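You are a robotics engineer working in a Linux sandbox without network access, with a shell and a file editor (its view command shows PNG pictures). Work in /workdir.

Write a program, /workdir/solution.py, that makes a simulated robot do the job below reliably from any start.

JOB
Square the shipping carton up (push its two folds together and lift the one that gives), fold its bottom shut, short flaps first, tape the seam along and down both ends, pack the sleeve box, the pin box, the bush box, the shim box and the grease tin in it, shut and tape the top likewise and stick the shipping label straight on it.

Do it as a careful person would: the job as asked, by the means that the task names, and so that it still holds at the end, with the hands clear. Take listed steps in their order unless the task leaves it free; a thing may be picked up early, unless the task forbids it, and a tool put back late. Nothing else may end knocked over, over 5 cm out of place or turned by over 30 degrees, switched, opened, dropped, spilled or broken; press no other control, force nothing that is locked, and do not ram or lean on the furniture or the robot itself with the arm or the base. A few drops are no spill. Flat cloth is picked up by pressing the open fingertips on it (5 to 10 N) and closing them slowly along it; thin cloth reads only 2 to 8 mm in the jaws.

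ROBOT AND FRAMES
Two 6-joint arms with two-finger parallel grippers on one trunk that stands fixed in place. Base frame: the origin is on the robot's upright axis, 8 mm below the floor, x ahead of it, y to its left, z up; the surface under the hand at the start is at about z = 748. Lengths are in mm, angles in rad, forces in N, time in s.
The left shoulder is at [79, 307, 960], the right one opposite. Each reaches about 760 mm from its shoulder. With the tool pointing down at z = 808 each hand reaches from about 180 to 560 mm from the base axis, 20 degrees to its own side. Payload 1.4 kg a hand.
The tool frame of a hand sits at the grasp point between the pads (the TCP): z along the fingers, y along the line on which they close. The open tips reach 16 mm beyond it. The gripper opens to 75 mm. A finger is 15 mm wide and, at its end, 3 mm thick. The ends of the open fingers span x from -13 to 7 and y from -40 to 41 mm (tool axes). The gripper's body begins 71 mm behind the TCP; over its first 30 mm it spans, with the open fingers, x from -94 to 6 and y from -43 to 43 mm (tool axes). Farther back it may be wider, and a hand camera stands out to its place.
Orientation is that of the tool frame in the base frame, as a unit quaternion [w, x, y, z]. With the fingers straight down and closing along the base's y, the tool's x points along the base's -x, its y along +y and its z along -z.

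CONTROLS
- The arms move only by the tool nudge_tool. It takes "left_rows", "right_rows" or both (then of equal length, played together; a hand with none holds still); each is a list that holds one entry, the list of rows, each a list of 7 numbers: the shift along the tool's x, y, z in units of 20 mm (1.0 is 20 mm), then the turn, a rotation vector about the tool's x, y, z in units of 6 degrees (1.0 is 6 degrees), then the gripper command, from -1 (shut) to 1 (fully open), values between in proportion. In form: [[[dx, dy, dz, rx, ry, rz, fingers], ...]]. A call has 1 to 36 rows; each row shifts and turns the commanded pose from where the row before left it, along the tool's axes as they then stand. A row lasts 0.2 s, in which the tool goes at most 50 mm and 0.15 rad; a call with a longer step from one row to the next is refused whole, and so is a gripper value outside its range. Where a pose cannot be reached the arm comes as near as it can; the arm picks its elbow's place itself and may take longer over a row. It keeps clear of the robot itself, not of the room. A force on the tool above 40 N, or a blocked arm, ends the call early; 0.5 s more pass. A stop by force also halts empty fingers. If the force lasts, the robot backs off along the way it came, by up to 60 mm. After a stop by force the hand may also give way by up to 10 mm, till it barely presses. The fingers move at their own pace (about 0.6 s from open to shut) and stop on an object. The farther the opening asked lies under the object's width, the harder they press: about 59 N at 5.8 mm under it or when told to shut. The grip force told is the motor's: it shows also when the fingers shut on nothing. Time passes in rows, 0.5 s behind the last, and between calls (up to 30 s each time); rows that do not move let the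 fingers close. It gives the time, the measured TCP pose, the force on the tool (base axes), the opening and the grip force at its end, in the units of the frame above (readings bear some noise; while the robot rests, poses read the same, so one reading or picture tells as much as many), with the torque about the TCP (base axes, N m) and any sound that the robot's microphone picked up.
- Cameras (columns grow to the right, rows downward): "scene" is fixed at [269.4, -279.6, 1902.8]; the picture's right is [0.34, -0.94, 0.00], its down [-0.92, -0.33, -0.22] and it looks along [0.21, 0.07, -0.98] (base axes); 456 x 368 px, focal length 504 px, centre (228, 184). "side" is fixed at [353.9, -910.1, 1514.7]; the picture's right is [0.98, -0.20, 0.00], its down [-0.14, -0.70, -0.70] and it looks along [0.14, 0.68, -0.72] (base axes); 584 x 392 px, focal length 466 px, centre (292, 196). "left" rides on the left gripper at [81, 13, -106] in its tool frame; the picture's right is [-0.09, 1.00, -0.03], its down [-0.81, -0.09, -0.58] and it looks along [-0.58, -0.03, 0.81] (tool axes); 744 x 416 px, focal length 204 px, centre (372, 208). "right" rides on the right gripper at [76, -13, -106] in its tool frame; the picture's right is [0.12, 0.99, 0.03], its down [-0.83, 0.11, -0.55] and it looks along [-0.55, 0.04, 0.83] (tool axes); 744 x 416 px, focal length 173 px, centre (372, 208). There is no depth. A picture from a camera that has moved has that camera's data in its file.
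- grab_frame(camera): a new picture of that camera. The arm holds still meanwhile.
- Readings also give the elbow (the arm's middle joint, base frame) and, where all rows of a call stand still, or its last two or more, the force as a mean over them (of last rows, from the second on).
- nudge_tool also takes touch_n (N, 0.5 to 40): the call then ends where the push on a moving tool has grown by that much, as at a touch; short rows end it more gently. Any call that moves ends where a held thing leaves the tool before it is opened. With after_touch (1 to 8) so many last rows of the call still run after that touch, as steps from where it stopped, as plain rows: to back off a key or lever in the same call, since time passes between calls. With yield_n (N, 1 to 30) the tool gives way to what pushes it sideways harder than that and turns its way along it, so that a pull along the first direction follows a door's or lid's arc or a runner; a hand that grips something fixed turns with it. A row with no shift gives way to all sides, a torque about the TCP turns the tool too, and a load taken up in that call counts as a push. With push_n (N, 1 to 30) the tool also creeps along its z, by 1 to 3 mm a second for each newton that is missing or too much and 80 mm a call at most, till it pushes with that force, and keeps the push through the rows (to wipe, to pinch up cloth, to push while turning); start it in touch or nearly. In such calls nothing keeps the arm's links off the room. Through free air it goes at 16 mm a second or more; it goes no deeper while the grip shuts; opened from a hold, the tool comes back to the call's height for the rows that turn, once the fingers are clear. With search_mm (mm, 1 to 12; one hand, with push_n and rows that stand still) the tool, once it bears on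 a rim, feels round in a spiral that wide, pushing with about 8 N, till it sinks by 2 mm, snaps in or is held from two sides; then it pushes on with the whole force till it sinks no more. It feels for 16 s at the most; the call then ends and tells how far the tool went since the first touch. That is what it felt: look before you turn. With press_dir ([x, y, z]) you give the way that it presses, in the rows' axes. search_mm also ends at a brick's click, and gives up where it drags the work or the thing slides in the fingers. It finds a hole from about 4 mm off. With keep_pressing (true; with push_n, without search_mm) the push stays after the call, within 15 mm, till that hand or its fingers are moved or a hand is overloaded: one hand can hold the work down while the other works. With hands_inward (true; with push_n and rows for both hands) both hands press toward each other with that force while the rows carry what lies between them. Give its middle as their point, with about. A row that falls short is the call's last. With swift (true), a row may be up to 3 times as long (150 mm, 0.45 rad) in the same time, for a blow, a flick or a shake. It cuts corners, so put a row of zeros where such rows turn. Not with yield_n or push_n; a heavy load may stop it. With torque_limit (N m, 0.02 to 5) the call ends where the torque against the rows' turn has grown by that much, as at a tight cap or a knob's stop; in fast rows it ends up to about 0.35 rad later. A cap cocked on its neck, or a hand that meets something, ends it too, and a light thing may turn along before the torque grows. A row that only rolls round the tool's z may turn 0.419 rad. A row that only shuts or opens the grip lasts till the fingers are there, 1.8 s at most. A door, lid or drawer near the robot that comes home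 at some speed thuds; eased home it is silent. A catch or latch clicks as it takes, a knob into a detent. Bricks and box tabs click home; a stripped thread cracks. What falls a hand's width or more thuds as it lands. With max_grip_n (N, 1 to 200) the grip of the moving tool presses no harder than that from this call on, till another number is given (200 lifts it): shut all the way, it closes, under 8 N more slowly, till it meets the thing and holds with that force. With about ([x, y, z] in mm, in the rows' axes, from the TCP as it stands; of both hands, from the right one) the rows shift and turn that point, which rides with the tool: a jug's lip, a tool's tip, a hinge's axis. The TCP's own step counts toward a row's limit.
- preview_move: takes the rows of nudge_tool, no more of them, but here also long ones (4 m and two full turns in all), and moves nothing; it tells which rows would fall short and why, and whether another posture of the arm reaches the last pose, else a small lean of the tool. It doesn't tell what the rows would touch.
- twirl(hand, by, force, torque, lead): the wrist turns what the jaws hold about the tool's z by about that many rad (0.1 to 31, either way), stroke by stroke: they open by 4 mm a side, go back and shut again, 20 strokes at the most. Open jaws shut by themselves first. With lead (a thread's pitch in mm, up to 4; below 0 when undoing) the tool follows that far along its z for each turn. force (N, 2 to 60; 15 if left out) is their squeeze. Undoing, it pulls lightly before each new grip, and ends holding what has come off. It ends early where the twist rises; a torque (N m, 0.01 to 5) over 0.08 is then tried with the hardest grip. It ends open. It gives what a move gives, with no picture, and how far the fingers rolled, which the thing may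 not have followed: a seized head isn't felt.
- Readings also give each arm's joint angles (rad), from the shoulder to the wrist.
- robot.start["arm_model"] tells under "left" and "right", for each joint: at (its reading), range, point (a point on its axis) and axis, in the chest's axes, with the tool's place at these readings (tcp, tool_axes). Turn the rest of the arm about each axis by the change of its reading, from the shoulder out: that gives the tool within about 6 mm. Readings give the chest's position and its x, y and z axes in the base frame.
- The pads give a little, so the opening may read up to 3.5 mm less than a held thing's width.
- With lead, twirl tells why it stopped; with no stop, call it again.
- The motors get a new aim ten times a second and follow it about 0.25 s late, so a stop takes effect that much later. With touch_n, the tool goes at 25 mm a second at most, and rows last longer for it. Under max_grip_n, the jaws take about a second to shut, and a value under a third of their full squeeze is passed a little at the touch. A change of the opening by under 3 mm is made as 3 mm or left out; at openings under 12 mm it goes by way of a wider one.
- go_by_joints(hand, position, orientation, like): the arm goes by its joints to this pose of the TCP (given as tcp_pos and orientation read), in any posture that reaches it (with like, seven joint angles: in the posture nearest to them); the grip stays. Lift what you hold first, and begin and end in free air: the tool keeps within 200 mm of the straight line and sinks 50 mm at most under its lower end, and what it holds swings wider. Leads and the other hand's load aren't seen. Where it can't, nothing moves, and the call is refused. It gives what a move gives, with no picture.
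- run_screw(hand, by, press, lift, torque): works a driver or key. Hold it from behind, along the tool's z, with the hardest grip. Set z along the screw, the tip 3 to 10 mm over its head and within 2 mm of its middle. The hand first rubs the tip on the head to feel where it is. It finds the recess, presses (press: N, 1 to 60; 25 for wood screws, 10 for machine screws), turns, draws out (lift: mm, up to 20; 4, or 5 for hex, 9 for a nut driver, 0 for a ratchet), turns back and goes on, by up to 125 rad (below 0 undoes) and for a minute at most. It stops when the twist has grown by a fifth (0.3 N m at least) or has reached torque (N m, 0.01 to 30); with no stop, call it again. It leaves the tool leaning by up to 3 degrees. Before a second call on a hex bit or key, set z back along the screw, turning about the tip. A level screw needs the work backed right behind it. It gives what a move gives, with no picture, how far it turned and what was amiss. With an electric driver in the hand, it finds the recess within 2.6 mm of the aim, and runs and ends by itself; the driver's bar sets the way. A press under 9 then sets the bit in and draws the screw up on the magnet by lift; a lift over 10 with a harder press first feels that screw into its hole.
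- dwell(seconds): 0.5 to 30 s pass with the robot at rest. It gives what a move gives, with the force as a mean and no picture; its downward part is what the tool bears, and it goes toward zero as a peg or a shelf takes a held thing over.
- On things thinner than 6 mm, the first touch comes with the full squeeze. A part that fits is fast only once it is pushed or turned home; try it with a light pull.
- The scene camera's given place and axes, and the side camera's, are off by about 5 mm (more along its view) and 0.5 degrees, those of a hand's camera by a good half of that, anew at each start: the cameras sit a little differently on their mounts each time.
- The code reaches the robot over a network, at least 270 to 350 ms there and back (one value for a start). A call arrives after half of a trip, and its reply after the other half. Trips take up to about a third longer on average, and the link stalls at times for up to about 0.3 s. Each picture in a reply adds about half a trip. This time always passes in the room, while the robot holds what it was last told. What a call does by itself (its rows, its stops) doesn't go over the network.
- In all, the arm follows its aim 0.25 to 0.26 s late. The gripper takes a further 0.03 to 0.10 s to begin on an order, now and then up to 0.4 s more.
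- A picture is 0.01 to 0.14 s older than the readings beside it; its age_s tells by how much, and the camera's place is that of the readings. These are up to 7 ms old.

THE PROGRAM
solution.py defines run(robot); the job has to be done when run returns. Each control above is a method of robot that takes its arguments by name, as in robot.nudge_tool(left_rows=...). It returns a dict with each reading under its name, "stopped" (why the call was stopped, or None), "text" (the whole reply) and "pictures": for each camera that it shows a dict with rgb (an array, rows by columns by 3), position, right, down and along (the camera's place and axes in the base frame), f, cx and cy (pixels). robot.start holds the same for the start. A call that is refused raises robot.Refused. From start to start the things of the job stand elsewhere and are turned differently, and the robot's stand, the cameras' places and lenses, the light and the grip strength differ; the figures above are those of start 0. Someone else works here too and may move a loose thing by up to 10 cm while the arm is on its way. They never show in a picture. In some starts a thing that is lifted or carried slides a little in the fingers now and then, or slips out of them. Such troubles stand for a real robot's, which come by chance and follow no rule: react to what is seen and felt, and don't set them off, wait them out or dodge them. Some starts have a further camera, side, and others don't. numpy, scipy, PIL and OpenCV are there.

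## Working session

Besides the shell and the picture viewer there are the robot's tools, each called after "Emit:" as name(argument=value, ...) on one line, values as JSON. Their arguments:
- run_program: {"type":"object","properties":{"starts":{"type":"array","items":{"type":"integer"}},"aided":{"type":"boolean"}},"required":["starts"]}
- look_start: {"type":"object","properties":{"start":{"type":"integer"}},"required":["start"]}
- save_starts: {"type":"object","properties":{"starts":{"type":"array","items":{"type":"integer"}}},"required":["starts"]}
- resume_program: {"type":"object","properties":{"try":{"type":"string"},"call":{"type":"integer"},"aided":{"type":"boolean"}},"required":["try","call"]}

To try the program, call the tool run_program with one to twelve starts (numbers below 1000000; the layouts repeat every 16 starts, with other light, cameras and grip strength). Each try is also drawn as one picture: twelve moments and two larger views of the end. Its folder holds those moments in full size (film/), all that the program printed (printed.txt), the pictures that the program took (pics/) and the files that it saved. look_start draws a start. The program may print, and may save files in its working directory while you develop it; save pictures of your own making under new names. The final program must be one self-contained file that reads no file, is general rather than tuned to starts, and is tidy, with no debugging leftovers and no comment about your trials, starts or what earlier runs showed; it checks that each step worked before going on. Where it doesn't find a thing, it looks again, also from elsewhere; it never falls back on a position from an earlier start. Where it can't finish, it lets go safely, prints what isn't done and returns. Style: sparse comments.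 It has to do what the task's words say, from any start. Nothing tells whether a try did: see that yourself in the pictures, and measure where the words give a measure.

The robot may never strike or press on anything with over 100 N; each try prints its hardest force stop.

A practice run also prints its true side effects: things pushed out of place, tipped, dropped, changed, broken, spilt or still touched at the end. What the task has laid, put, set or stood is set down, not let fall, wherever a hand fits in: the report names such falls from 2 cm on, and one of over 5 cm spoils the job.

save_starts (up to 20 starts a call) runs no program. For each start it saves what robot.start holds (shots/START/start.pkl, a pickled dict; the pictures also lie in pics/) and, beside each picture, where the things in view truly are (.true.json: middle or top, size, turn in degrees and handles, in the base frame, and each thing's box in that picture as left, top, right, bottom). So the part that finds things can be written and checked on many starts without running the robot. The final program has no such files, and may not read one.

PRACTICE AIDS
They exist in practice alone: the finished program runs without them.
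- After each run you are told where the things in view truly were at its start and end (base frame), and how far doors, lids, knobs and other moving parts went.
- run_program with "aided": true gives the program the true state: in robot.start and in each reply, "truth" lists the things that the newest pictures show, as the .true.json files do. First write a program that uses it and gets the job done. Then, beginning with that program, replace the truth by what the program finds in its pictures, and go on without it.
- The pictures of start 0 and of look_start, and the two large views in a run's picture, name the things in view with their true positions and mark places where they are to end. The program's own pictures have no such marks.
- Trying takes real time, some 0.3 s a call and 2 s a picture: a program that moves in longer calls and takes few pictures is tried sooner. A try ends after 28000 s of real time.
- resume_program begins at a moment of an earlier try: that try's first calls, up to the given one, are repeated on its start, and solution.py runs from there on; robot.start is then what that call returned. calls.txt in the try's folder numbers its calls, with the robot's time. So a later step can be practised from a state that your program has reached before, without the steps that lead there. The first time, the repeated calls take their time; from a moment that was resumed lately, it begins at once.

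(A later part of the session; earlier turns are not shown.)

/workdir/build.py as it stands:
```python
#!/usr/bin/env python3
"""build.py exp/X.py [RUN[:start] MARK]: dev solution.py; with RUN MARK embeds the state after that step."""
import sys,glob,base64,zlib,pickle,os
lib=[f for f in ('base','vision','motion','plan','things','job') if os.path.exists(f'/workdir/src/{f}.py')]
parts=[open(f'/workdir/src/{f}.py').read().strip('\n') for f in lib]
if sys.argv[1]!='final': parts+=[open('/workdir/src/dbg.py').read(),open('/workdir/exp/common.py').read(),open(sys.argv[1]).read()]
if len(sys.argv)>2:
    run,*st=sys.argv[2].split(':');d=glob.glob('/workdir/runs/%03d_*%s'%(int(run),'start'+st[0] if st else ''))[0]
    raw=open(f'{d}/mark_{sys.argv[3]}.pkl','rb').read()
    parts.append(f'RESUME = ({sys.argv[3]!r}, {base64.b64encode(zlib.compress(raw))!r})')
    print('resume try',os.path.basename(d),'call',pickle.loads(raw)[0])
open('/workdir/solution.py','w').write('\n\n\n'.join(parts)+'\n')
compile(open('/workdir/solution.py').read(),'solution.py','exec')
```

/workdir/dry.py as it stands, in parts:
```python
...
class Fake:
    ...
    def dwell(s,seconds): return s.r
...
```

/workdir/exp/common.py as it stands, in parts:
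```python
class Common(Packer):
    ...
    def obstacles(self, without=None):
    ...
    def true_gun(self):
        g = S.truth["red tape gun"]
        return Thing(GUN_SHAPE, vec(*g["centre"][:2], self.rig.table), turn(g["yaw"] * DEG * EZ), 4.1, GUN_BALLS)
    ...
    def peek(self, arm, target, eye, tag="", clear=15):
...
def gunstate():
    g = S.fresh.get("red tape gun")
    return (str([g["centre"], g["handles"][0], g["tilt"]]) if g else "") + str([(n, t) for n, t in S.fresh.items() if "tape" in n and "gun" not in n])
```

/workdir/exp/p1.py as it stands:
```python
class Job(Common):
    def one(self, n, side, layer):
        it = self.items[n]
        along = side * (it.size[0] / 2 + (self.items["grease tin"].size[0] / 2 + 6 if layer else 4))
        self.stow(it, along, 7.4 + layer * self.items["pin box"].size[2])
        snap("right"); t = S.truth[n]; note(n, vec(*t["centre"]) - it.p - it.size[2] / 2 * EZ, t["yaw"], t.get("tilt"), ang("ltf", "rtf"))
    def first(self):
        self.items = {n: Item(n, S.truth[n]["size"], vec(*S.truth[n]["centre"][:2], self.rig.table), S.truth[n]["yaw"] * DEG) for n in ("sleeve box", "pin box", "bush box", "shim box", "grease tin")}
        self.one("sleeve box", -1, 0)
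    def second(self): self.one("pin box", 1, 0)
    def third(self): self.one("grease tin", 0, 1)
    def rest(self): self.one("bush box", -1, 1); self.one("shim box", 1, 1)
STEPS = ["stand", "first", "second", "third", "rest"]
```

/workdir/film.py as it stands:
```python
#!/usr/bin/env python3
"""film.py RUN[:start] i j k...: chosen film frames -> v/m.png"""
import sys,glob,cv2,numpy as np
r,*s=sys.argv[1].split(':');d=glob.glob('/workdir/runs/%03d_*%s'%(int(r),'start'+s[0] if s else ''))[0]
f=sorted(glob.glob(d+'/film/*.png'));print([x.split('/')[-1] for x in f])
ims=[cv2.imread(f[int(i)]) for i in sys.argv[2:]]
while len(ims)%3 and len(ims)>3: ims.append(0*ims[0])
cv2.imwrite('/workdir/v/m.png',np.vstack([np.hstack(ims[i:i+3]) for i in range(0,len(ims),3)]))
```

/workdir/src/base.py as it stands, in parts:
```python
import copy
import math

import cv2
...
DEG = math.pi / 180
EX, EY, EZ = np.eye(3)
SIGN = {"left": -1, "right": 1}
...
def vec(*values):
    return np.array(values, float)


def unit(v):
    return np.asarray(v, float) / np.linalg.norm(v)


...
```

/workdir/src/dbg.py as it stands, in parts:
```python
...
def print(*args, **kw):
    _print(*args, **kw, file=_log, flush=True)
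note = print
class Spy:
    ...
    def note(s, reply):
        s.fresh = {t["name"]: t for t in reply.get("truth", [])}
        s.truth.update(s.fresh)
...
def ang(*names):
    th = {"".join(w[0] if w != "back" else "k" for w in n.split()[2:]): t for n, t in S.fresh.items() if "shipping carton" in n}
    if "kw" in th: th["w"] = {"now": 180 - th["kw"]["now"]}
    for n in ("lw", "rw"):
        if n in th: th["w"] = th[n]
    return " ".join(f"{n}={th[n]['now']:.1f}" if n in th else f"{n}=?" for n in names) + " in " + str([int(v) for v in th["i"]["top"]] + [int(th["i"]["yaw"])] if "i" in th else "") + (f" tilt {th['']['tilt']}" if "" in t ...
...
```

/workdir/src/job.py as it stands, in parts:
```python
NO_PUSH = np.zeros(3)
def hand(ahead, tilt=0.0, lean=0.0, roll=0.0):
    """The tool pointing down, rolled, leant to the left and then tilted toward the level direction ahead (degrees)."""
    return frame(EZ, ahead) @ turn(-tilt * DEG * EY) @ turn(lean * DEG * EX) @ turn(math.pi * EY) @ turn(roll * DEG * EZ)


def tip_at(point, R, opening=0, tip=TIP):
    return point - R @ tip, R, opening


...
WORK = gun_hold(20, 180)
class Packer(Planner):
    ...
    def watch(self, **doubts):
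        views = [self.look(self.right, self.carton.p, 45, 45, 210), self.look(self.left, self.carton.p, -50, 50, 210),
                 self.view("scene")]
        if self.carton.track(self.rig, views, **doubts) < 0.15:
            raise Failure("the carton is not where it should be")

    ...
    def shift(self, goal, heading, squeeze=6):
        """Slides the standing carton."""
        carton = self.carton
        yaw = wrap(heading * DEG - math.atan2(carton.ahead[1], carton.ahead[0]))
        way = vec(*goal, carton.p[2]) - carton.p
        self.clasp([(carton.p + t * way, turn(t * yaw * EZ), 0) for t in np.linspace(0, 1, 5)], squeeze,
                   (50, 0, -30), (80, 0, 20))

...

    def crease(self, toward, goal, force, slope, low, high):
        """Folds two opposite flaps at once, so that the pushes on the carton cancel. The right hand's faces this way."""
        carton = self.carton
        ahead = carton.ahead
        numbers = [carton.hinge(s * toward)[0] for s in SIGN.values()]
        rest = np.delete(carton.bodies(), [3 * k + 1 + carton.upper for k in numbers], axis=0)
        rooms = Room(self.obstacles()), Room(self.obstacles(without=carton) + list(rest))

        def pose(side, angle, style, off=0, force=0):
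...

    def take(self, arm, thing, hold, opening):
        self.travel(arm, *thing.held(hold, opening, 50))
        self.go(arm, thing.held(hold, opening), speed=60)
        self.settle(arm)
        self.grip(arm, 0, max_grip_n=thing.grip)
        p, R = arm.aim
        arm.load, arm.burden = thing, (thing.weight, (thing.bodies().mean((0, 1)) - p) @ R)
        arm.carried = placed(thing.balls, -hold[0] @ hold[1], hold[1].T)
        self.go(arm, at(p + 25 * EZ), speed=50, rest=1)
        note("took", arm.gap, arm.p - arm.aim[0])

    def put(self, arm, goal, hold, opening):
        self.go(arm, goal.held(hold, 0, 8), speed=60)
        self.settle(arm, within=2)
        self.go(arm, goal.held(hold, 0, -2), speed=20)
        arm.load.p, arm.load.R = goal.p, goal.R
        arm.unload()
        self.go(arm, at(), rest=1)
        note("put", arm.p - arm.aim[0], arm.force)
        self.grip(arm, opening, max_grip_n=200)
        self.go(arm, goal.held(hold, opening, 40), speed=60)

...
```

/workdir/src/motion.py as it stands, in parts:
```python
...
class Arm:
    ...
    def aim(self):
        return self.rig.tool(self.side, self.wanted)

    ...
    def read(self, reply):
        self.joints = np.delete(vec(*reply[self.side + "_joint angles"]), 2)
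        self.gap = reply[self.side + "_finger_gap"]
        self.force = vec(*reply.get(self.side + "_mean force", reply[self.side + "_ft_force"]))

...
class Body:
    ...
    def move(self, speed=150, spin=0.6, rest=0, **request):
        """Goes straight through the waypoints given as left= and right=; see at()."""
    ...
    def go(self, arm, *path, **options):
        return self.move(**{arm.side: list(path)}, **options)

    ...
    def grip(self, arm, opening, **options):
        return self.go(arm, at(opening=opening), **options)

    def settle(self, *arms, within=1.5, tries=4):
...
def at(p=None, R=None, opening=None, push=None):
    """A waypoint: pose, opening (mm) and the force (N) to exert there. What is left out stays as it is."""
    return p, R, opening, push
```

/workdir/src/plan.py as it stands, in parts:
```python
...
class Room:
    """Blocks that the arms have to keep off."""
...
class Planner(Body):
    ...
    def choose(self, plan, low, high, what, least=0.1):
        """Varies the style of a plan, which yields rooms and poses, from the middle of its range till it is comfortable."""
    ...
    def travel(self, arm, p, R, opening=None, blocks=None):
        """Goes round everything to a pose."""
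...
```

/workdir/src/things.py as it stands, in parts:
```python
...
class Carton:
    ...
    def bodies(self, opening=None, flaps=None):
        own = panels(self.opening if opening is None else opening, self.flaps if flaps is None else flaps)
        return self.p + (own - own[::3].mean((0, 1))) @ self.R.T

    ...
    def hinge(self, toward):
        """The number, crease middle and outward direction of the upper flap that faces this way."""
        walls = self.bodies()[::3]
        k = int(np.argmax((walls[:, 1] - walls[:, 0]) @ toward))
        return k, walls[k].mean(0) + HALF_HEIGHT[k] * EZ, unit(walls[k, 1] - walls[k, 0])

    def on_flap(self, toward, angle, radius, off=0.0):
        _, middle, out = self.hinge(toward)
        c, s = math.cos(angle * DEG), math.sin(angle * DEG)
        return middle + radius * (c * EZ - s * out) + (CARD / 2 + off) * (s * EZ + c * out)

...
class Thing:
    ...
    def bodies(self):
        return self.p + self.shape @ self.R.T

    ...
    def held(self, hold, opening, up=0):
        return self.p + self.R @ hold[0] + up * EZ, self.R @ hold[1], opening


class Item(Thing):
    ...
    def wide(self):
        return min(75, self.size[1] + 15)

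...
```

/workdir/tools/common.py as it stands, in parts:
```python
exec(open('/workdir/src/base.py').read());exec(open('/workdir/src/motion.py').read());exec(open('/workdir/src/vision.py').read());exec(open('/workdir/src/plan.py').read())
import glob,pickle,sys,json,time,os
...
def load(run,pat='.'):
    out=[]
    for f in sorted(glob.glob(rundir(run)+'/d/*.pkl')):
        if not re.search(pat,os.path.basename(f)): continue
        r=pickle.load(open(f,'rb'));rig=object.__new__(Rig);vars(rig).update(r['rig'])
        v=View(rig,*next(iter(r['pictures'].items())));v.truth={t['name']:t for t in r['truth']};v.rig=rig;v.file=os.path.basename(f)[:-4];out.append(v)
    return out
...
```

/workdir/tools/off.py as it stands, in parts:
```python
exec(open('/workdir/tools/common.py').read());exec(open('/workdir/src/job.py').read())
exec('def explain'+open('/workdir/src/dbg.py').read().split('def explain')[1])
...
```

```bash
cd /workdir && sed -i "s/s\/LAG.\*\/\/;/s\/LAG.*\/\/; s\/stops so far: [0-9]*\/\/;/; s/| cut -c1-200/| cut -c1-200 | head -30/" tx; sed -n '301,312p;445,457p' runs/073_start6/calls.txt | awk '{printf "%s:%s%s ", $1,$2,($4=="grab_frame"?"G":"")}'; echo; grep -E '^(30[3-9]|31[0-2]|32[01]|45[0-4]) ' runs/073_start6/text.txt | sed 's/|.*LAG//' | cut -c1-120; ./film.py 73 0 1 2
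```

```text
301:737.2G 302:744.4 303:746.3 304:747.6 305:748.8 306:750.3 307:751.7 308:753.3 309:755.0 310:759.0 311:760.2 312:761.5 445:1013.2 446:1014.7 447:1016.0 448:1017.3 449:1018.5 450:1019.8 451:1021.3 452:1022.5 453:1024.7 454:1026.5 455:1028.8 456:1029.2G 457:1030.0G 
303 time_s: 746.3  [[-7, -14, 9, 4, -10, -8], [-9, 51, 30, -73, 7, -4]]
304 time_s: 747.6  [[-7, -14, 9, 4, -10, -8], [-6, 76, 25, -25, -1, -11]]
305 time_s: 748.8  [[-7, -14, 9, 4, -10, -8], [1, 53, -12, 71, -24, 0]]
306 time_s: 750.3  [[-7, -14, 9, 4, -10, -8], [9, -35, 4, 25, -22, 1]]
307 time_s: 751.7  [[-7, -14, 9, 4, -10, -8], [11, -31, 4, -5, -17, 1]]
308 time_s: 753.3  [[-7, -14, 9, 4, -8, -8], [11, -33, 8, 6, -17, 3]]
309 time_s: 755.0  [[-7, -14, 9, 4, -8, -8], [5, -26, -24, 11, -15, 4]]
310 time_s: 759.0  [[-7, -14, 9, 4, -8, -8], [-4, -45, -3, -12, -1, 6]]
311 time_s: 760.2  [[-7, -14, 9, 4, -8, -8], [-4, -46, -22, -9, -15, 6]]
312 time_s: 761.5  [[-7, -14, 9, 4, -8, -8], [-4, -46, -29, -9, -20, 4]]
320 time_s: 774.1  [[-7, -14, 9, 4, -8, -8], [-10, 94, 38, -93, 69, -12]]
321 time_s: 775.3  [[-7, -14, 9, 4, -8, -8], [-10, 98, 36, -77, 71, -12]]
450 time_s: 1019.8  [[-12, -21, 13, 9, -4, -4], [26, 70, 16, -53, 62, 8]]
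451 time_s: 1021.3  [[-12, -21, 13, 9, -4, -4], [23, 68, 31, -65, 62, 6]]
452 time_s: 1022.5  [[-12, -21, 13, 9, -4, -4], [21, 70, 26, -44, 67, 6]]
453 time_s: 1024.7  [[-12, -21, 13, 9, -4, -4], [9, 22, 13, -6, 25, 6]]
454 time_s: 1026.5  [[-12, -21, 13, 9, -4, -4], [9, -28, -16, 14, 18, 4]]
['00_643s.png', '01_679s.png', '02_729s.png', '03_737s.png', '04_778s.png', '05_827s.png', '06_871s.png', '07_910s.png', '08_952s.png', '09_988s.png', '10_1069s.png', '11_1109s.png']
```

```bash
cd /workdir && python3 - <<'EOF'
s=open('src/job.py').read()
s=s.replace('''        self.go(arm, thing.held(hold, opening), speed=60)
        self.settle(arm)
        self.grip(arm, 0, max''','''        self.go(arm, thing.held(hold, opening, 24), speed=60, rest=1)
        self.settle(arm, within=2)
        self.go(arm, thing.held(hold, opening), speed=50, rest=1)
        note("down", arm.p - arm.aim[0], arm.force)
        self.settle(arm, within=2)
        self.grip(arm, 0, max''').replace('self.go(arm, goal.held(hold, 0, 8), speed=60)','self.go(arm, goal.held(hold, 0, 10), speed=60, rest=1)')
open('src/job.py','w').write(s)
EOF
sed -i 's/self.size\[1\] + 15/self.size[1] + 22/' src/things.py; ./build.py exp/p1.py 70 stand
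```

```text
resume try 070_start6 call 299
```

Emit:
resume_program(try="070_start6", call=299, aided=true)

```text
start 6: the program ran to its end; ended at 1112 s after 195 calls; force stops 0; side effects: none; picture: runs/074_start6/film.png
truly, at the start (base frame, mm): shipping carton middle [510.0, -92.0, 750.0], turned -80.0 degrees; sleeve box middle [406.0, 142.0, 762.0], turned -83.0 degrees; shipping carton inside top [469.0, -99.0, 826.0], turned -80.0 degrees; pin box middle [507.0, 183.0, 762.0], turned 64.0 degrees; bush box middle [390.0, 277.0, 764.0], turned 160.0 degrees; shim box middle [563.0, 117.0, 761.0], turned 174.0 degrees; grease tin middle [547.0, 291.0, 763.0], turned 33.0 degrees; shipping label middle [667.0, 138.0, 823.0], turned -92.0 degrees; shipping carton left bottom flap middle [423.0, -72.0, 756.0], turned to 0.0 degrees (shut 90.0, open 0.0); shipping carton front bottom flap middle [426.0, -107.0, 750.0], turned to 0.0 degrees (shut 90.0, open 0.0); shipping carton left wall middle [504.0, -57.0, 756.0], turned to 2.0 degrees (shut 90.0, open 0.0); shipping carton back bottom flap middle [453.0, -255.0, 759.0], turned to 0.0 degrees (shut 90.0, open 0.0); shipping carton right bottom flap middle [463.0, -289.0, 752.0], turned to -0.0 degrees (shut 90.0, open 0.0); shipping carton back wall middle [538.0, -239.0, 759.0], turned to 178.0 degrees (shut 90.0, open 0.0); shipping carton left top flap middle [585.0, -42.0, 756.0], turned to 0.0 degrees (shut 90.0, open 0.0); shipping carton front top flap middle [595.0, -76.0, 750.0], turned to 0.0 degrees (shut 90.0, open 0.0)
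truly, at the end (base frame, mm): shipping carton middle [530.0, -152.0, 798.0], turned -81.0 degrees; sleeve box middle [442.0, -121.0, 769.0], turned -81.0 degrees; pin box middle [462.0, -217.0, 769.0], turned -80.0 degrees; bush box middle [439.0, -103.0, 800.0], turned 99.0 degrees; shim box middle [462.0, -230.0, 797.0], turned -81.0 degrees; grease tin middle [453.0, -170.0, 799.0], turned -68.0 degrees; shipping label middle [667.0, 138.0, 823.0], turned -92.0 degrees; shipping carton right top flap middle [473.0, -276.0, 880.0], turned to -1.0 degrees (shut 90.0, open 0.0); shipping carton back top flap middle [379.0, -178.0, 884.0], turned to 1.0 degrees (shut 90.0, open 0.0); shipping carton front top flap middle [531.0, -152.0, 884.0], turned to -0.7 degrees (shut 90.0, open 0.0); shipping carton right wall middle [472.0, -276.0, 798.0], turned to 89.4 degrees (shut 90.0, open 0.0); shipping carton back wall middle [379.0, -179.0, 798.0], turned to 90.6 degrees (shut 90.0, open 0.0); shipping carton left top flap middle [436.0, -55.0, 880.0], turned to -0.6 degrees (shut 90.0, open 0.0); shipping carton right bottom flap middle [466.0, -238.0, 753.0], turned to 89.8 degrees (shut 90.0, open 0.0); shipping carton back bottom flap middle [416.0, -172.0, 750.0], turned to 90.1 degrees (shut 90.0, open 0.0); shipping carton front bottom flap middle [492.0, -159.0, 750.0], turned to 90.1 degrees (shut 90.0, open 0.0)
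truly, parts that move: shipping carton left bottom flap turns from 90 (shut) to 0 (open) degrees: 0 at the start, 0 to 89.9 on the way, 89.8 at the end; shipping carton front bottom flap turns from 90 (shut) to 0 (open) degrees: 0 at the start, 0 to 90.2 on the way, 90.1 at the end; shipping carton left wall turns from 90 (shut) to 0 (open) degrees: 2 at the start, 2 to 89.4 on the way, 89.4 at the end; shipping carton back bottom flap turns from 90 (shut) to 0 (open) degrees: 0 at the start, 0 to 90.2 on the way, 90.1 at the end; shipping carton right bottom flap turns from 90 (shut) to 0 (open) degrees: -0 at the start, -0 to 89.9 on the way, 89.8 at the end; shipping carton back wall turns from 90 (shut) to 0 (open) degrees: 178 at the start, 90.6 to 178 on the way, 90.6 at the end; shipping carton left top flap turns from 90 (shut) to 0 (open) degrees: 0 at the start, -0.6 to 0.2 on the way, -0.6 at the end; shipping carton front top flap turns from 90 (shut) to 0 (open) degrees: 0 at the start, -1 to 0 on the way, -0.7 at the end
```

```bash
cd /workdir && ./lg | grep -vE '^(pack|take|move) the' | cut -c1-150; ./tx
```

```text
down [-1.9 -0.9 -2.9] [-0.9 -0.7  2.5]
took 51.9 [ -3.1  -6.5 -10.4]
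[-2.2 -1.7 -7.6]
put [-1.7 -0.4  0.6] [-1.7 -0.4  3.7]
sleeve box [-3.3  1.  -1.8] -81.0 0 ltf=-0.6 rtf=-0.0 in [454, -164, 756, -81] tilt 90
== first call 325 t 782
down [-1.3  0.5 -1.8] [1.  0.4 2. ]
took 44.0 [-3.2  1.1 -8.3]
put [-0.1  0.2 -0.6] [ 0.  -0.3  3.4]
down [-3.1 -1.3 -3.3] [0.6 0.5 1.7]
took 44.0 [ -6.4  -4.5 -11.9]
[ 0.7 -0.4 -2.5]
put [ 4.   1.5 -0.8] [-1.3 -0.2  1.3]
pin box [ 1.6 -1.2 -1.8] -80.0 0 ltf=-0.6 rtf=-1.0 in [454, -165, 756, -81] tilt 90
== second call 371 t 873
down [-1.4  0.1 -1.6] [-1.5  0.1  2.5]
took 51.0 [-0.8  1.1 -3.6]
put [-0.2  0.7 -2.2] [0.2 0.3 1.8]
down [-0.8 -1.1 -2.7] [ 0.6 -0.5  1.2]
took 50.6 [0.8 0.3 0.8]
[ 2.   0.1 -0. ]
put [-0.1  0.8  1.2] [-0.2 -1.3  2.4]
grease tin [ 0.2 -1.1 -1.3] -68.0 0 ltf=-0.6 rtf=-1.0 in [454, -165, 756, -81] tilt 90
== third call 413 t 954
down [-0.7 -1.2 -0.9] [-0.4 -0.3  1.8]
took 52.1 [-4.2 -0.4 -5.3]
put [-1.9  1.2 -1.3] [ 0.9 -1.8  5.1]
down [-1.  -1.9 -3.1] [-2.8 -3.   2.6]
took 51.9 [-0.7 -4.2 -9.8]
[-0.8 -1.2 -5.2]
put [-3.3 -1.  -3.3] [-0.3  0.3  1.1]
bush box [-3.4  1.2 -0.8] 99.0 0 ltf=-0.6 rtf=-1.0 in  tilt 90
down [-1.7 -1.  -2.7] [ 0.4 -0.5  2.4]
took 43.6 [-0.2  0.1 -2. ]
put [-0.3  0.4  1.5] [-2.   1.4  4.5]
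down [-2.3 -0.6 -3.2] [1.  0.6 1.7]
took 43.8 [-1.3 -0.8 -0.6]
[1.9 1.2 0. ]
put [ 0.8 -0.3  1.4] [ 1.9 -0.5  4.4]
shim box [-0.8  0.6 -0.8] -81.0 0 ltf=-0.6 rtf=-1.0 in  tilt 90
== rest call 494 t 1111
```

```bash
cd /workdir; python3 - <<'EOF'
s=open('src/job.py').read()
a=s.index('    def crease(');b=s.index('    def take(')
s=s[:a]+'''    def bend(self, poses, first, last, force):
        """Follows the flaps from their first angles (one for each hand), pushing as hard as they turn out to need."""
        arms = [self.arms[side] for side in first]
        floor = vec(*first.values())
        angles, forces, asked = floor, np.full(len(arms), force), floor.min()
        for _ in range(18):
            steps = np.linspace(asked, min(last, angles.min() + 12 + asked / 6), 5)[1:]
            asked = steps[-1]
            self.move(**{side: [poses(side, max(a, first[side]), 0, f * min(1, max(a, first[side]) / 12)) for a in steps]
                         for side, f in zip(first, forces)}, speed=40, rest=1)
            lag = vec(*[(arm.aim[0] - arm.p) @ unit(arm.push) for arm in arms])
            angles, forces = np.maximum(asked, floor) - lag, np.clip(forces + 0.09 * lag, 0.4 * force, 2 * force)
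            note(round(asked), angles, forces, ang("lbf", "rbf", "fbf", "kbf") if not self.carton.upper else ang("ltf", "rtf", "ftf", "ktf"))
            if angles.min() > last - 4:
                break

    def crease(self, toward, goal, force, slope, low, high, aid=None):
        """Folds two opposite flaps at once, so that the pushes on the carton cancel. The right hand's faces this way."""
        carton = self.carton
        ahead = carton.ahead
        numbers = [carton.hinge(s * toward)[0] for s in SIGN.values()]
        rest = np.delete(carton.bodies(), [3 * k + 1 + carton.upper for k in numbers], axis=0)
        rooms = Room(self.obstacles()), Room(self.obstacles(without=carton) + list(rest))

        def pose(style, side, angle, off=0, force=0):
            s = SIGN[side]
            tilt, lean, roll = np.reshape(style, (2, 3))[int(s > 0)]
            point = carton.on_flap(s * toward, angle, 57, off + 3 + 19 * math.tan(max(0, slope - angle) * DEG))
            point -= s * carton.seam * 15 * math.tan(lean * DEG) * np.clip((50 - angle) / 30, 0, 1) * abs(toward @ ahead)
            inward = -s * toward * math.cos(max(slope, angle) * DEG) - EZ * math.sin(max(slope, angle) * DEG)
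            return *tip_at(point, hand(ahead, tilt, s * lean, -s * roll)), force * inward

        def plan(*style):
            for room, angle, off in ((rooms[1], goal, 0), (rooms[0], 0, 20), (rooms[1], 0.6 * goal, 0), (rooms[1], 30, 0)):
                yield room, {side: pose(style, side, angle, off) for side in SIGN}

        def touch(*sides):
            for side in sides:
                self.travel(self.arms[side], *poses(side, 0, 20)[:3])
            self.move(**{side: poses(side, 0, 8) for side in sides}, speed=40)
            self.settle(*[self.arms[side] for side in sides])
            self.move(**{side: poses(side, 0) for side in sides}, speed=20)

        poses = functools.partial(pose, self.choose(plan, low, high, "fold the flaps"))
        if aid:
            away = self.hold_down(aid, poses("left", aid))
            touch("left")
            self.bend(poses, {"left": 0}, aid, force)
            carton.flaps[carton.upper, numbers[0]] = aid * DEG
            self.go(self.right, at(push=NO_PUSH), *away, speed=70)
            note("away", ang("ltf", "rtf", "ftf", "ktf"))
            touch("right")
        else:
            touch("left", "right")
        self.bend(poses, {"left": aid or 0, "right": 0}, goal, force)
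        self.robot.dwell(seconds=4)
        back = np.linspace(goal, 0.6 * goal - 15, 6)
        self.move(**{side: [poses(side, a, 0, force * max(0, 1 - k / 3)) for k, a in enumerate(back)]
                     + [poses(side, back[-1], 25)] for side in SIGN}, speed=50)
        carton.flaps[carton.upper, numbers] = 0.59 * goal * DEG
        self.left.idle = self.right.idle = True

    def hold_down(self, angle, helper):
        """Lays the right fingers along both short flaps, clear of the near long flap at this angle; gives the way out."""
        carton, right = self.carton, self.right
        ajar, others = self.obstacles(), self.obstacles(without=carton)
        carton.flaps[carton.upper, 1::2] = 88 * DEG
        flaps = carton.flaps.copy()
        flaps[carton.upper, 1::2], flaps[carton.upper, carton.hinge(-carton.ahead)[0]] = 150 * DEG, angle * DEG
        room = Room(others + list(carton.bodies(flaps=flaps)))

        def pose(up, along, across, tilt, heading):
            R = turn(-tilt * DEG * carton.seam) @ turn(heading * DEG * EZ) @ hand(carton.seam, -40)
            return tip_at(carton.p + along * carton.seam + across * carton.ahead + (44 + up) * EZ, R)

        def plan(*style):
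            for up in (-10, 30, 70):
                yield room, {"right": pose(up, *style)}
            yield Room(others), {"right": pose(0, *style), "left": helper}

        style = self.choose(plan, (-62, -10, -15, -20), (-52, 35, 25, 20), "hold the short flaps down", -0.2)
        self.travel(right, *pose(70, *style), blocks=ajar)
        self.settle(right, within=2.5)
        self.go(right, (*pose(0, *style), -5 * EZ), speed=40, rest=1)
        note("bar", right.p - right.aim[0], ang("ltf", "rtf", "ftf", "ktf"))
        return [pose(70, *style)]

'''+s[b:]
open('src/job.py','w').write(s)
s=open('src/base.py').read()
s=s.replace('import copy\n','import copy\nimport functools\n')
open('src/base.py','w').write(s)
EOF
cat > exp/p2.py <<'EOF'
class Job(Common):
    def shorts(self):
        self.watch(); self.crease(self.carton.seam, 102, 3.8, 14, (-10, 15, 60) * 2, (40, 32, 120) * 2); note(ang("ltf", "rtf"))
    def longs(self):
        self.crease(self.carton.ahead, 90, 5.0, 45, (-30, 40, 70, 16, 40, 50), (-16, 65, 130, 30, 65, 110), 38)
        self.watch(shift=15, flaps=[[0], [.2]]); note(ang("ltf", "rtf", "ftf", "ktf"))
    def turn(self):
        self.shift((470, -200), 40, 7)
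STEPS = ["rest", "shorts", "longs", "turn"]
EOF
sed -i 's/(50, 0, -30), (80, 0, 20))/(76, 0, -10), (84, 0, 25))/' src/job.py; ./build.py exp/p2.py 74 rest; ./dry.py 6 v | grep -E '^(hold|fold|move|REACH|.*Error|.*NoRoom|dry)'
```

```text
resume try 074_start6 call 494
dry 13 calls 34 s
fold the flaps [ -0.5  27.  106.3   8.3  31.5  75. ] 0.98 1 
fold the flaps [-16.   49.9  95.2  17.6  46.4  51. ] -0.1 6 -0.10 0r ball[-4, -12, -44]@[480, -208, 894] | -0.09 0l ball[-4, 12, -44]@[449, -129, 892] | -0.07 0 arms
NoRoom: there is no room to fold the flaps
```

```bash
cd /workdir && python3 - <<'EOF'
s=open('src/job.py').read()
s=s.replace('''        rest = np.delete(carton.bodies(), [3 * k + 1 + carton.upper for k in numbers], axis=0)
''','''        rest = np.delete(carton.bodies(), [3 * k + 1 + carton.upper for k in numbers + [1, 3]], axis=0)
''')
open('src/job.py','w').write(s)
EOF
./build.py exp/p2.py 74 rest; ./dry.py 6 v | grep -E '^(hold|fold|move|REACH|.*Error|.*NoRoom|.*Failure|dry)'
```

```text
resume try 074_start6 call 494
dry 13 calls 34 s
fold the flaps [ -0.5  27.  106.3   8.3  31.5  75. ] 0.98 1 
fold the flaps [-21.   48.2 125.3  19.3  63.1  80.4] 0.6 2 0.60 1r ball[88, 14, -120]@[570, -279, 884] | 0.61 3 arms | 0.61 1l ball[88, 14, -120]@[386, -54, 924]
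hold the short flaps down [-53.4   8.1  11.3   7.6] -0.27 6 -0.27 0r link | -0.26 0r ball[-44, 0, -158]@[514, -252, 932] | -0.17 1 arms
NoRoom: there is no room to hold the short flaps down
```

```bash
cd /workdir && python3 - <<'EOF'
s=open('src/job.py').read()
s=s.replace('self.hold_down(aid, poses("left", aid))','self.hold_down(numbers[0], aid, poses("left", aid))').replace('def hold_down(self, angle, helper)','def hold_down(self, number, angle, helper)').replace('flaps[carton.upper, carton.hinge(-carton.ahead)[0]]','flaps[carton.upper, number]').replace('(-62, -10, -15, -20), (-52, 35, 25, 20)','(-62, -35, -15, -20), (-52, 10, 25, 20)').replace('clear of the near long flap','clear of a long flap')
open('src/job.py','w').write(s)
EOF
sed -i 's/self.crease(self.carton.ahead, 90, 5.0, 45, .*/self.crease(-self.carton.ahead, 90, 5.0, 45, (16, 40, 50, -30, 40, 70), (30, 65, 130, -16, 65, 130), 38)/' exp/p2.py
./build.py exp/p2.py 74 rest; ./dry.py 6 v | grep -E '^(hold|fold|move|REACH|.*Error|.*NoRoom|.*Failure|dry)'
```

```text
resume try 074_start6 call 494
dry 13 calls 34 s
fold the flaps [ -0.5  27.  106.3   8.3  31.5  75. ] 0.98 1 
fold the flaps [ 19.   65.   79.9 -16.   49.8 101.7] 0.34 4 0.34 2r J4 | 0.36 3 arms | 0.42 1l ball[-4, -34, -81]@[517, -106, 943]
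hold the short flaps down [-54.6 -11.  -15.    1.1] -0.23 6 -0.23 3 arms | -0.22 0r ball[-4, -34, -81]@[395, -191, 893] | -0.21 1r ball[-85, 34, -81]@[484, -238, 901]
NoRoom: there is no room to hold the short flaps down
```

```bash
cd /workdir && python3 - <<'EOF'
s=open('src/job.py').read()
s=s.replace('''            inward = -s * toward''','''            point -= 50 * carton.seam * bool(aid and s < 0)
            inward = -s * toward''')
s=s.replace('''        flaps[carton.upper, 1::2], flaps[carton.upper, number] = 150 * DEG, angle * DEG
''','''        flaps[carton.upper] = np.roll([angle, 150, -7, 150], number) * DEG
''')
open('src/job.py','w').write(s)
EOF
./build.py exp/p2.py 74 rest; ./dry.py 6 v | grep -E '^(hold|fold|move|REACH|.*Error|.*NoRoom|.*Failure|dry)'
```

```text
resume try 074_start6 call 494
dry 46 calls 124 s
fold the flaps [ -0.5  27.  106.3   8.3  31.5  75. ] 0.98 1 
fold the flaps [ 20.   54.5  99.  -16.   40.  106.9] 0.48 3 0.48 2r J4 | 0.49 0r J6 | 0.51 3r J4
hold the short flaps down [-52.   -3.2 -13.8  -8.8] 0.05 6 0.05 1 arms | 0.09 0r ball[-65, -34, -81]@[402, -232, 852] | 0.30 3 arms
move the carton [76.   0.  25.  52.4 27.8  0.   0.8] 0.31 4 0.31 0l ball[88, -14, -120]@[287, -3, 774] | 0.31 1l ball[88, -14, -120]@[337, 54, 774] | 0.31 2l ball[88, -14, -120]@[396, 94, 774]
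```

Emit:
resume_program(try="074_start6", call=494, aided=true)

```text
start 6: the program ran to its end; ended at 1275 s after 71 calls; force stops 0; side effects: none; picture: runs/075_start6/film.png
truly, at the start (base frame, mm): shipping carton middle [510.0, -92.0, 750.0], turned -80.0 degrees; sleeve box middle [406.0, 142.0, 762.0], turned -83.0 degrees; shipping carton inside top [469.0, -99.0, 826.0], turned -80.0 degrees; pin box middle [507.0, 183.0, 762.0], turned 64.0 degrees; bush box middle [390.0, 277.0, 764.0], turned 160.0 degrees; shim box middle [563.0, 117.0, 761.0], turned 174.0 degrees; grease tin middle [547.0, 291.0, 763.0], turned 33.0 degrees; shipping label middle [667.0, 138.0, 823.0], turned -92.0 degrees; shipping carton left bottom flap middle [423.0, -72.0, 756.0], turned to 0.0 degrees (shut 90.0, open 0.0); shipping carton front bottom flap middle [426.0, -107.0, 750.0], turned to 0.0 degrees (shut 90.0, open 0.0); shipping carton left wall middle [504.0, -57.0, 756.0], turned to 2.0 degrees (shut 90.0, open 0.0); shipping carton back bottom flap middle [453.0, -255.0, 759.0], turned to 0.0 degrees (shut 90.0, open 0.0); shipping carton right bottom flap middle [463.0, -289.0, 752.0], turned to -0.0 degrees (shut 90.0, open 0.0); shipping carton back wall middle [538.0, -239.0, 759.0], turned to 178.0 degrees (shut 90.0, open 0.0); shipping carton left top flap middle [585.0, -42.0, 756.0], turned to 0.0 degrees (shut 90.0, open 0.0); shipping carton front top flap middle [595.0, -76.0, 750.0], turned to 0.0 degrees (shut 90.0, open 0.0)
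truly, at the end (base frame, mm): shipping carton middle [533.0, -149.0, 798.0], turned -52.0 degrees; sleeve box middle [441.0, -164.0, 769.0], turned -52.0 degrees; pin box middle [504.0, -238.0, 769.0], turned -51.0 degrees; bush box middle [429.0, -150.0, 800.0], turned 128.0 degrees; shim box middle [510.0, -250.0, 797.0], turned -52.0 degrees; grease tin middle [473.0, -202.0, 799.0], turned -40.0 degrees; shipping label middle [667.0, 138.0, 823.0], turned -92.0 degrees; shipping carton left top flap middle [427.0, -139.0, 844.0], turned to 87.4 degrees (shut 90.0, open 0.0); shipping carton back top flap middle [436.0, -226.0, 870.0], turned to 51.6 degrees (shut 90.0, open 0.0); shipping carton left wall middle [404.0, -109.0, 798.0], turned to 89.4 degrees (shut 90.0, open 0.0); shipping carton back wall middle [412.0, -245.0, 798.0], turned to 90.6 degrees (shut 90.0, open 0.0); shipping carton front top flap middle [509.0, -168.0, 870.0], turned to 50.9 degrees (shut 90.0, open 0.0); shipping carton right top flap middle [517.0, -255.0, 844.0], turned to 87.5 degrees (shut 90.0, open 0.0); shipping carton left bottom flap middle [427.0, -139.0, 753.0], turned to 89.7 degrees (shut 90.0, open 0.0); shipping carton back bottom flap middle [442.0, -221.0, 750.0], turned to 90.0 degrees (shut 90.0, open 0.0); shipping carton right wall middle [541.0, -285.0, 798.0], turned to 89.4 degrees (shut 90.0, open 0.0)
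truly, parts that move: shipping carton left bottom flap turns from 90 (shut) to 0 (open) degrees: 0 at the start, 0 to 89.9 on the way, 89.7 at the end; shipping carton front bottom flap turns from 90 (shut) to 0 (open) degrees: 0 at the start, 0 to 90.2 on the way, 90 at the end; shipping carton left wall turns from 90 (shut) to 0 (open) degrees: 2 at the start, 2 to 89.4 on the way, 89.4 at the end; shipping carton back bottom flap turns from 90 (shut) to 0 (open) degrees: 0 at the start, 0 to 90.2 on the way, 90 at the end; shipping carton right bottom flap turns from 90 (shut) to 0 (open) degrees: -0 at the start, -0 to 89.9 on the way, 89.7 at the end; shipping carton back wall turns from 90 (shut) to 0 (open) degrees: 178 at the start, 90.6 to 178 on the way, 90.6 at the end; shipping carton left top flap turns from 90 (shut) to 0 (open) degrees: 0 at the start, -0.6 to 109.1 on the way, 87.4 at the end; shipping carton front top flap turns from 90 (shut) to 0 (open) degrees: 0 at the start, -1 to 90.3 on the way, 50.9 at the end
```

```bash
cd /workdir && ./lg | grep -vE '^(look|fold the)' | cut -c1-150; ./tx
```

```text
track [ 452.8 -169.2  799.8] [-0.  -0.3 -0.1] [88.8 90.  90.  89.7 90.   0.   4.2  3.6 -3.8] [1.9 1.8 0.3 0.3] 0.47
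12 [10.9 14. ] [3.9 3.6] ltf=15.9 rtf=11.6 ftf=-0.7 ktf=1.0 in  tilt 90
25 [23.7 22.4] [4.  3.8] ltf=28.7 rtf=20.0 ftf=-0.7 ktf=1.0 in  tilt 90
39 [39.1 37.7] [4.  3.9] ltf=42.2 rtf=33.8 ftf=-0.7 ktf=1.0 in  tilt 90
56 [57.8 57.5] [3.8 3.8] ltf=57.5 rtf=52.7 ftf=-0.7 ktf=1.0 in  tilt 90
79 [85.7 79.8] [3.2 3.7] ltf=87.4 rtf=76.0 ftf=-0.7 ktf=1.0 in  tilt 90
102 [109.7 106.1] [2.5 3.3] ltf=109.1 rtf=107.4 ftf=-0.7 ktf=1.0 in  tilt 90
ltf=63.6 rtf=62.7 in  tilt 90
== shorts call 515 t 1158
hold the short flaps down [-53.9  -6.7 -15.   -4.4] 0.32 4 0.32 0r ball[-4, -34, -81]@[393, -189, 891] | 0.34 3 arms | 0.34 1r ball[-85, 34, -81]@[477
bar [-1.4 -5.7 -5.9] ltf=99.2 rtf=114.2 ftf=-0.7 ktf=0.4 in  tilt 90
12 [24.6] [3.9] ltf=99.5 rtf=114.3 ftf=21.9 ktf=0.4 in  tilt 90
38 [39.8] [3.7] ltf=99.5 rtf=114.3 ftf=36.7 ktf=0.4 in  tilt 90
away ltf=86.3 rtf=84.9 ftf=37.2 ktf=0.4 in  tilt 90
12 [46.7 17.7] [4.2 4.5] ltf=86.6 rtf=85.4 ftf=41.1 ktf=10.9 in  tilt 90
32 [47.1 30.1] [3.4 4.6] ltf=86.7 rtf=85.5 ftf=41.5 ktf=24.7 in  tilt 90
47 [47.1 38.4] [3.4 5.4] ltf=86.9 rtf=85.9 ftf=44.0 ktf=34.1 in  tilt 90
58 [50.7 49.1] [4.1 6.3] ltf=87.1 rtf=86.8 ftf=47.0 ktf=43.4 in  tilt 90
71 [57.1 69. ] [5.3 6.4] ltf=87.9 rtf=88.4 ftf=50.4 ktf=66.0 in  tilt 90
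81 [69.6 86.6] [6.4 5.9] ltf=89.4 rtf=89.4 ftf=60.9 ktf=85.6 in  tilt 90
90 [92.4 92. ] [6.1 5.7] ltf=90.0 rtf=90.0 ftf=90.3 ktf=90.3 in  tilt 90
track [ 453.8 -166.3  799.8] [ 0.9  2.9 -0.1] [89.5 90.  90.  89.7 90.  49.6 88.  50.6 88. ] [1.9 1.8 0.3 0.3] 0.45
ltf=87.4 rtf=87.5 ftf=51.1 ktf=51.7 in  tilt 90
== longs call 547 t 1237
move the carton [76.   0.  25.  44.2 36.  20.9  0.4] 0.31 4 0.31 0l ball[88, -14, -120]@[287, -3, 774] | 0.31 1l ball[88, -14, -120]@[338, 55, 774] | 
w=89.4 in  tilt 90 [ 2.3  1.2 -1.1] [-6.5  2.9 -3.1]
w=89.4 in  tilt 90 [ 3.5  1.6 -1.2] [-7.2  1.5 -2.8]
w=89.4 in  tilt 90 [ 2.9  1.3 -0.8] [-6.9  0.1 -3.1]
w=89.4 in [472, -197, 756, -52] tilt 90 [ 0.9  4.6 -2.1] [-8.2  0.3 -2.1]
track [ 471.8 -197.4  799.8] [ 1.8  2.6 -2.5] [89.7 90.  90.  89.7 90.  49.6 88.  50.6 88. ] [1.9 1.8 0.3 0.3] 0.37
== turn call 565 t 1274
```

```bash
cd /workdir; cat exp/g4.py; grep -n -A8 'def park' exp/g2.py;  python3 -c "
import pickle;n,t,_=pickle.load(open('/workdir/runs/075_start6/mark_turn.pkl','rb'))
for k in ('shipping label','label feeder','leaflet','red tape gun'): print(t[k])"
```

```text
class Job(Common):
    def align(self):
        self.shift((470, -200), 42)
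    def pick(self):
        self.gun = self.true_gun()
        self.take(self.right, self.gun, WORK, 60); print(gunstate())
        self.go(self.right, at(self.right.aim[0] + 60 * EZ)); snap("right")
    def back(self):
        gun, right = self.gun, self.right
        self.go(right, at(right.aim[0] + 60 * EZ))
        self.travel(right, gun.p + gun.R @ WORK[0] + 50 * EZ, gun.R @ WORK[1])
        self.put(right, gun, WORK, gun.p, gun.R, 60); print(gunstate(), gun.p)
    def inspect(self):
        c = self.carton; u = c.seam; v = np.cross(EZ, u)
        self.peek(self.left, c.p - 114 * u + 40 * EZ, c.p - 215 * u + 130 * EZ)
        self.peek(self.right, c.p + 114 * u + 40 * EZ, c.p + 200 * u + 130 * EZ - 50 * v)
STEPS = ["park", "align", "pick", "tape", "back", "inspect"]
11:    def park(self):
12-        right = self.right
13-        gun = self.gun = self.true_gun()
14-        right.carried = np.ones((1, 4)); room = Room(self.obstacles()); right.carried = np.zeros((0, 4))
15-        first = gun_hold(30, 0)
16-        def spot(x, y, yaw):
17-            R = turn(yaw * DEG * EZ)
18-            return vec(x, y, gun.p[2] + HANDLE[2]) - R @ HANDLE, R
19-        def plan(*style):
{'name': 'shipping label', 'centre': [667.0, 138.0, 823.0], 'size': [76.0, 114.0, 0.0], 'yaw': -92.0, 'tilt': 0, 'foot_top_z': [822.0, 824.0]}
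{'name': 'label feeder', 'centre': [693.0, 137.0, 785.0], 'size': [120.0, 118.0, 75.0], 'yaw': -92.0, 'tilt': 0, 'foot_top_z': [748.0, 823.0]}
{'name': 'leaflet', 'centre': [855.0, -199.0, 881.0], 'size': [420.0, 193.0, 265.0], 'yaw': -92.0, 'tilt': 0, 'foot_top_z': [748.0, 1013.0]}
{'name': 'red tape gun', 'centre': [437.0, -564.0, 777.0], 'size': [307.0, 125.0, 58.0], 'yaw': -115.0, 'tilt': 0, 'foot_top_z': [748.0, 806.0], 'handles': [[462.0, -472.0, 777.0]]}
```

```bash
cd /workdir && cat > exp/p3.py <<'EOF'
class Job(Common):
    def pick(self):
        self.gun = self.true_gun()
        self.take(self.right, self.gun, WORK, 60)
        self.go(self.right, at(self.right.aim[0] + 60 * EZ))
    def back(self):
        gun, right = self.gun, self.right
        self.go(right, at(right.aim[0] + 60 * EZ))
        self.travel(right, *gun.held(WORK, 0, 50))
        self.put(right, gun, WORK, 60); print(gunstate(), gun.p)
    def inspect(self):
        c = self.carton; u = c.seam; v = np.cross(EZ, u)
        self.peek(self.left, c.p - 114 * u + 40 * EZ, c.p - 215 * u + 130 * EZ)
        self.peek(self.right, c.p + 114 * u + 40 * EZ, c.p + 200 * u + 130 * EZ - 50 * v)
        l = vec(*S.truth["shipping label"]["centre"])
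        for d in ((-140, 0, 100), (-110, 130, 30)):
            self.peek(self.left, l - 40 * EX, l + d)
STEPS = ["turn", "pick", "tape", "back", "inspect"]
EOF
./build.py exp/p3.py 75 turn; ./dry.py 6 v | grep -E '^(tape|REACH|.*Error|.*NoRoom|.*Failure|dry|no look)'
```

```text
resume try 075_start6 call 565
dry 6 calls 11 s
tape the seam [ 63.7   3.5  53.4  29.9  33.4 -46.6  61.3 -24.6] -0.58 6 -0.58 0r ball[158, 17, 70]@[403, -80, 814] | -0.12 1 arms | 0.35 2 arms
NoRoom: there is no room to tape the seam
```

```bash
cd /workdir && sed -i 's/        self.gun = self.true_gun()/        self.gun = self.true_gun()\n        for it in self.items.values(): it.p = 0 * EZ/' exp/p3.py; ./build.py exp/p3.py 75 turn; ./dry.py 6 v | grep -E '^(tape|REACH|.*Error|.*NoRoom|.*Failure|dry|no look)'
```

```text
resume try 075_start6 call 565
dry 44 calls 119 s
tape the seam [ 49.4  -3.5  39.   50.   39.7 -51.9  68.   -7.5] 1.0 1 
```

Emit:
resume_program(try="075_start6", call=565, aided=true)

```text
start 6: the program ran to its end; ended at 1412 s after 60 calls; force stops 0; side effects: order label is still touched; picture: runs/076_start6/film.png
truly, at the start (base frame, mm): shipping carton middle [510.0, -92.0, 750.0], turned -80.0 degrees; sleeve box middle [406.0, 142.0, 762.0], turned -83.0 degrees; shipping carton inside top [469.0, -99.0, 826.0], turned -80.0 degrees; pin box middle [507.0, 183.0, 762.0], turned 64.0 degrees; bush box middle [390.0, 277.0, 764.0], turned 160.0 degrees; shim box middle [563.0, 117.0, 761.0], turned 174.0 degrees; grease tin middle [547.0, 291.0, 763.0], turned 33.0 degrees; shipping label middle [667.0, 138.0, 823.0], turned -92.0 degrees; shipping carton left bottom flap middle [423.0, -72.0, 756.0], turned to 0.0 degrees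 (shut 90.0, open 0.0); shipping carton front bottom flap middle [426.0, -107.0, 750.0], turned to 0.0 degrees (shut 90.0, open 0.0); shipping carton left wall middle [504.0, -57.0, 756.0], turned to 2.0 degrees (shut 90.0, open 0.0); shipping carton back bottom flap middle [453.0, -255.0, 759.0], turned to 0.0 degrees (shut 90.0, open 0.0); shipping carton right bottom flap middle [463.0, -289.0, 752.0], turned to -0.0 degrees (shut 90.0, open 0.0); shipping carton back wall middle [538.0, -239.0, 759.0], turned to 178.0 degrees (shut 90.0, open 0.0); shipping carton left top flap middle [585.0, -42.0, 756.0], turned to 0.0 degrees (shut 90.0, open 0.0); shipping carton front top flap middle [595.0, -76.0, 750.0], turned to 0.0 degrees (shut 90.0, open 0.0)
truly, at the end (base frame, mm): shipping carton middle [533.0, -149.0, 798.0], turned -52.0 degrees; sleeve box middle [441.0, -164.0, 769.0], turned -52.0 degrees; bush box middle [430.0, -150.0, 800.0], turned 128.0 degrees; grease tin middle [473.0, -202.0, 799.0], turned -40.0 degrees; shipping label middle [667.0, 138.0, 823.0], turned -92.0 degrees; shipping carton right top flap middle [517.0, -255.0, 842.0], turned to 90.0 degrees (shut 90.0, open 0.0); shipping carton right wall middle [541.0, -286.0, 798.0], turned to 89.4 degrees (shut 90.0, open 0.0); label feeder middle [693.0, 137.0, 785.0], turned -92.0 degrees; shipping carton front top flap middle [502.0, -173.0, 846.0], turned to 90.3 degrees (shut 90.0, open 0.0); shipping carton back top flap middle [442.0, -221.0, 846.0], turned to 90.2 degrees (shut 90.0, open 0.0); shipping carton right bottom flap middle [517.0, -255.0, 753.0], turned to 89.7 degrees (shut 90.0, open 0.0); shipping carton front bottom flap middle [502.0, -173.0, 750.0], turned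 to 90.0 degrees (shut 90.0, open 0.0); shipping carton back wall middle [412.0, -245.0, 798.0], turned to 90.6 degrees (shut 90.0, open 0.0); shipping carton back bottom flap middle [442.0, -221.0, 750.0], turned to 90.0 degrees (shut 90.0, open 0.0); shipping carton left top flap middle [427.0, -139.0, 842.0], turned to 90.0 degrees (shut 90.0, open 0.0); shipping carton left bottom flap middle [427.0, -139.0, 753.0], turned to 89.7 degrees (shut 90.0, open 0.0)
truly, parts that move: shipping carton left bottom flap turns from 90 (shut) to 0 (open) degrees: 0 at the start, 0 to 89.8 on the way, 89.7 at the end; shipping carton front bottom flap turns from 90 (shut) to 0 (open) degrees: 0 at the start, 0 to 90.1 on the way, 90 at the end; shipping carton left wall turns from 90 (shut) to 0 (open) degrees: 2 at the start, 2 to 89.4 on the way, 89.4 at the end; shipping carton back bottom flap turns from 90 (shut) to 0 (open) degrees: 0 at the start, 0 to 90.1 on the way, 90 at the end; shipping carton right bottom flap turns from 90 (shut) to 0 (open) degrees: -0 at the start, -0 to 89.8 on the way, 89.7 at the end; shipping carton back wall turns from 90 (shut) to 0 (open) degrees: 178 at the start, 90.6 to 178 on the way, 90.6 at the end; shipping carton left top flap turns from 90 (shut) to 0 (open) degrees: 0 at the start, -0.6 to 109.1 on the way, 90 at the end; shipping carton front top flap turns from 90 (shut) to 0 (open) degrees: 0 at the start, -0.7 to 90.3 on the way, 90.3 at the end
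```

```bash
cd /workdir && ./lg | grep -vE '^(look|fold the)' | sed 's/in  tilt 90//; s/heard: //g' | cut -c1-130; ./tx | grep -v heard; GAMMA=0.7 ./mont.py last '.' 2 0.9
```

```text
down [-3.8  0.  -3.1] [-2.7  0.   2.6]
took 21.8 [-2.4  0.1 -3.8]
== pick call 575 t 1291
tape the seam [ 49.4  -3.5  39.   50.   39.7 -51.9  68.   -7.5] 1.0 1 
on [-120.1  -62.3   -1.1]   ['rip']
(-126, -10) [-118.4  -17.1   -2.1]   ['rip, snap, rip']
over [-78.8  25.7   2.2]   []
top [-78.1  13.5  -2.3]   ['rip']
(-80, 12) [-78.6  13.   -1.9]   []
(-45, 12) [-55.   13.2   0.4]   ['rip']
(0, 12) [ 0.8 13.6 -0.4]   ['rip, rip, rip']
(50, 12) [51.9 11.8 -3.3]   ['rip, rip, rip']
(88, 12) [87.8 12.  -1.7]   ['rip, rip']
105 [103.6  12.8  -1.6]   ['rip']
112 [116.3  10.8   1.4]   []
119 [131.6  -6.4  -0.1]   []
126 [138.1  -1.4   2.7]   []
off [138.6 -15.2   1.8]   []
(126, -12) [122.8 -10.5  -2. ]   ['rip']
(126, -40) [123.  -38.4  -0.6]   ['rip']
(126, -66) [122.8 -65.3  -0.7]   ['snap, rip']
cut [243.9 -63.5   2.7]   ['snap']
== tape call 608 t 1375
put [ 0.  -0.4 -0.2] [ 0.8 -0.8  3.9]
[[438.0, -566.0, 777.0], [461.0, -474.0, 777.0], 0][] [ 437.  -564.   749.4]
== back call 617 t 1392
== inspect call 625 t 1411
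/workdir/runs/076_start6 4
```

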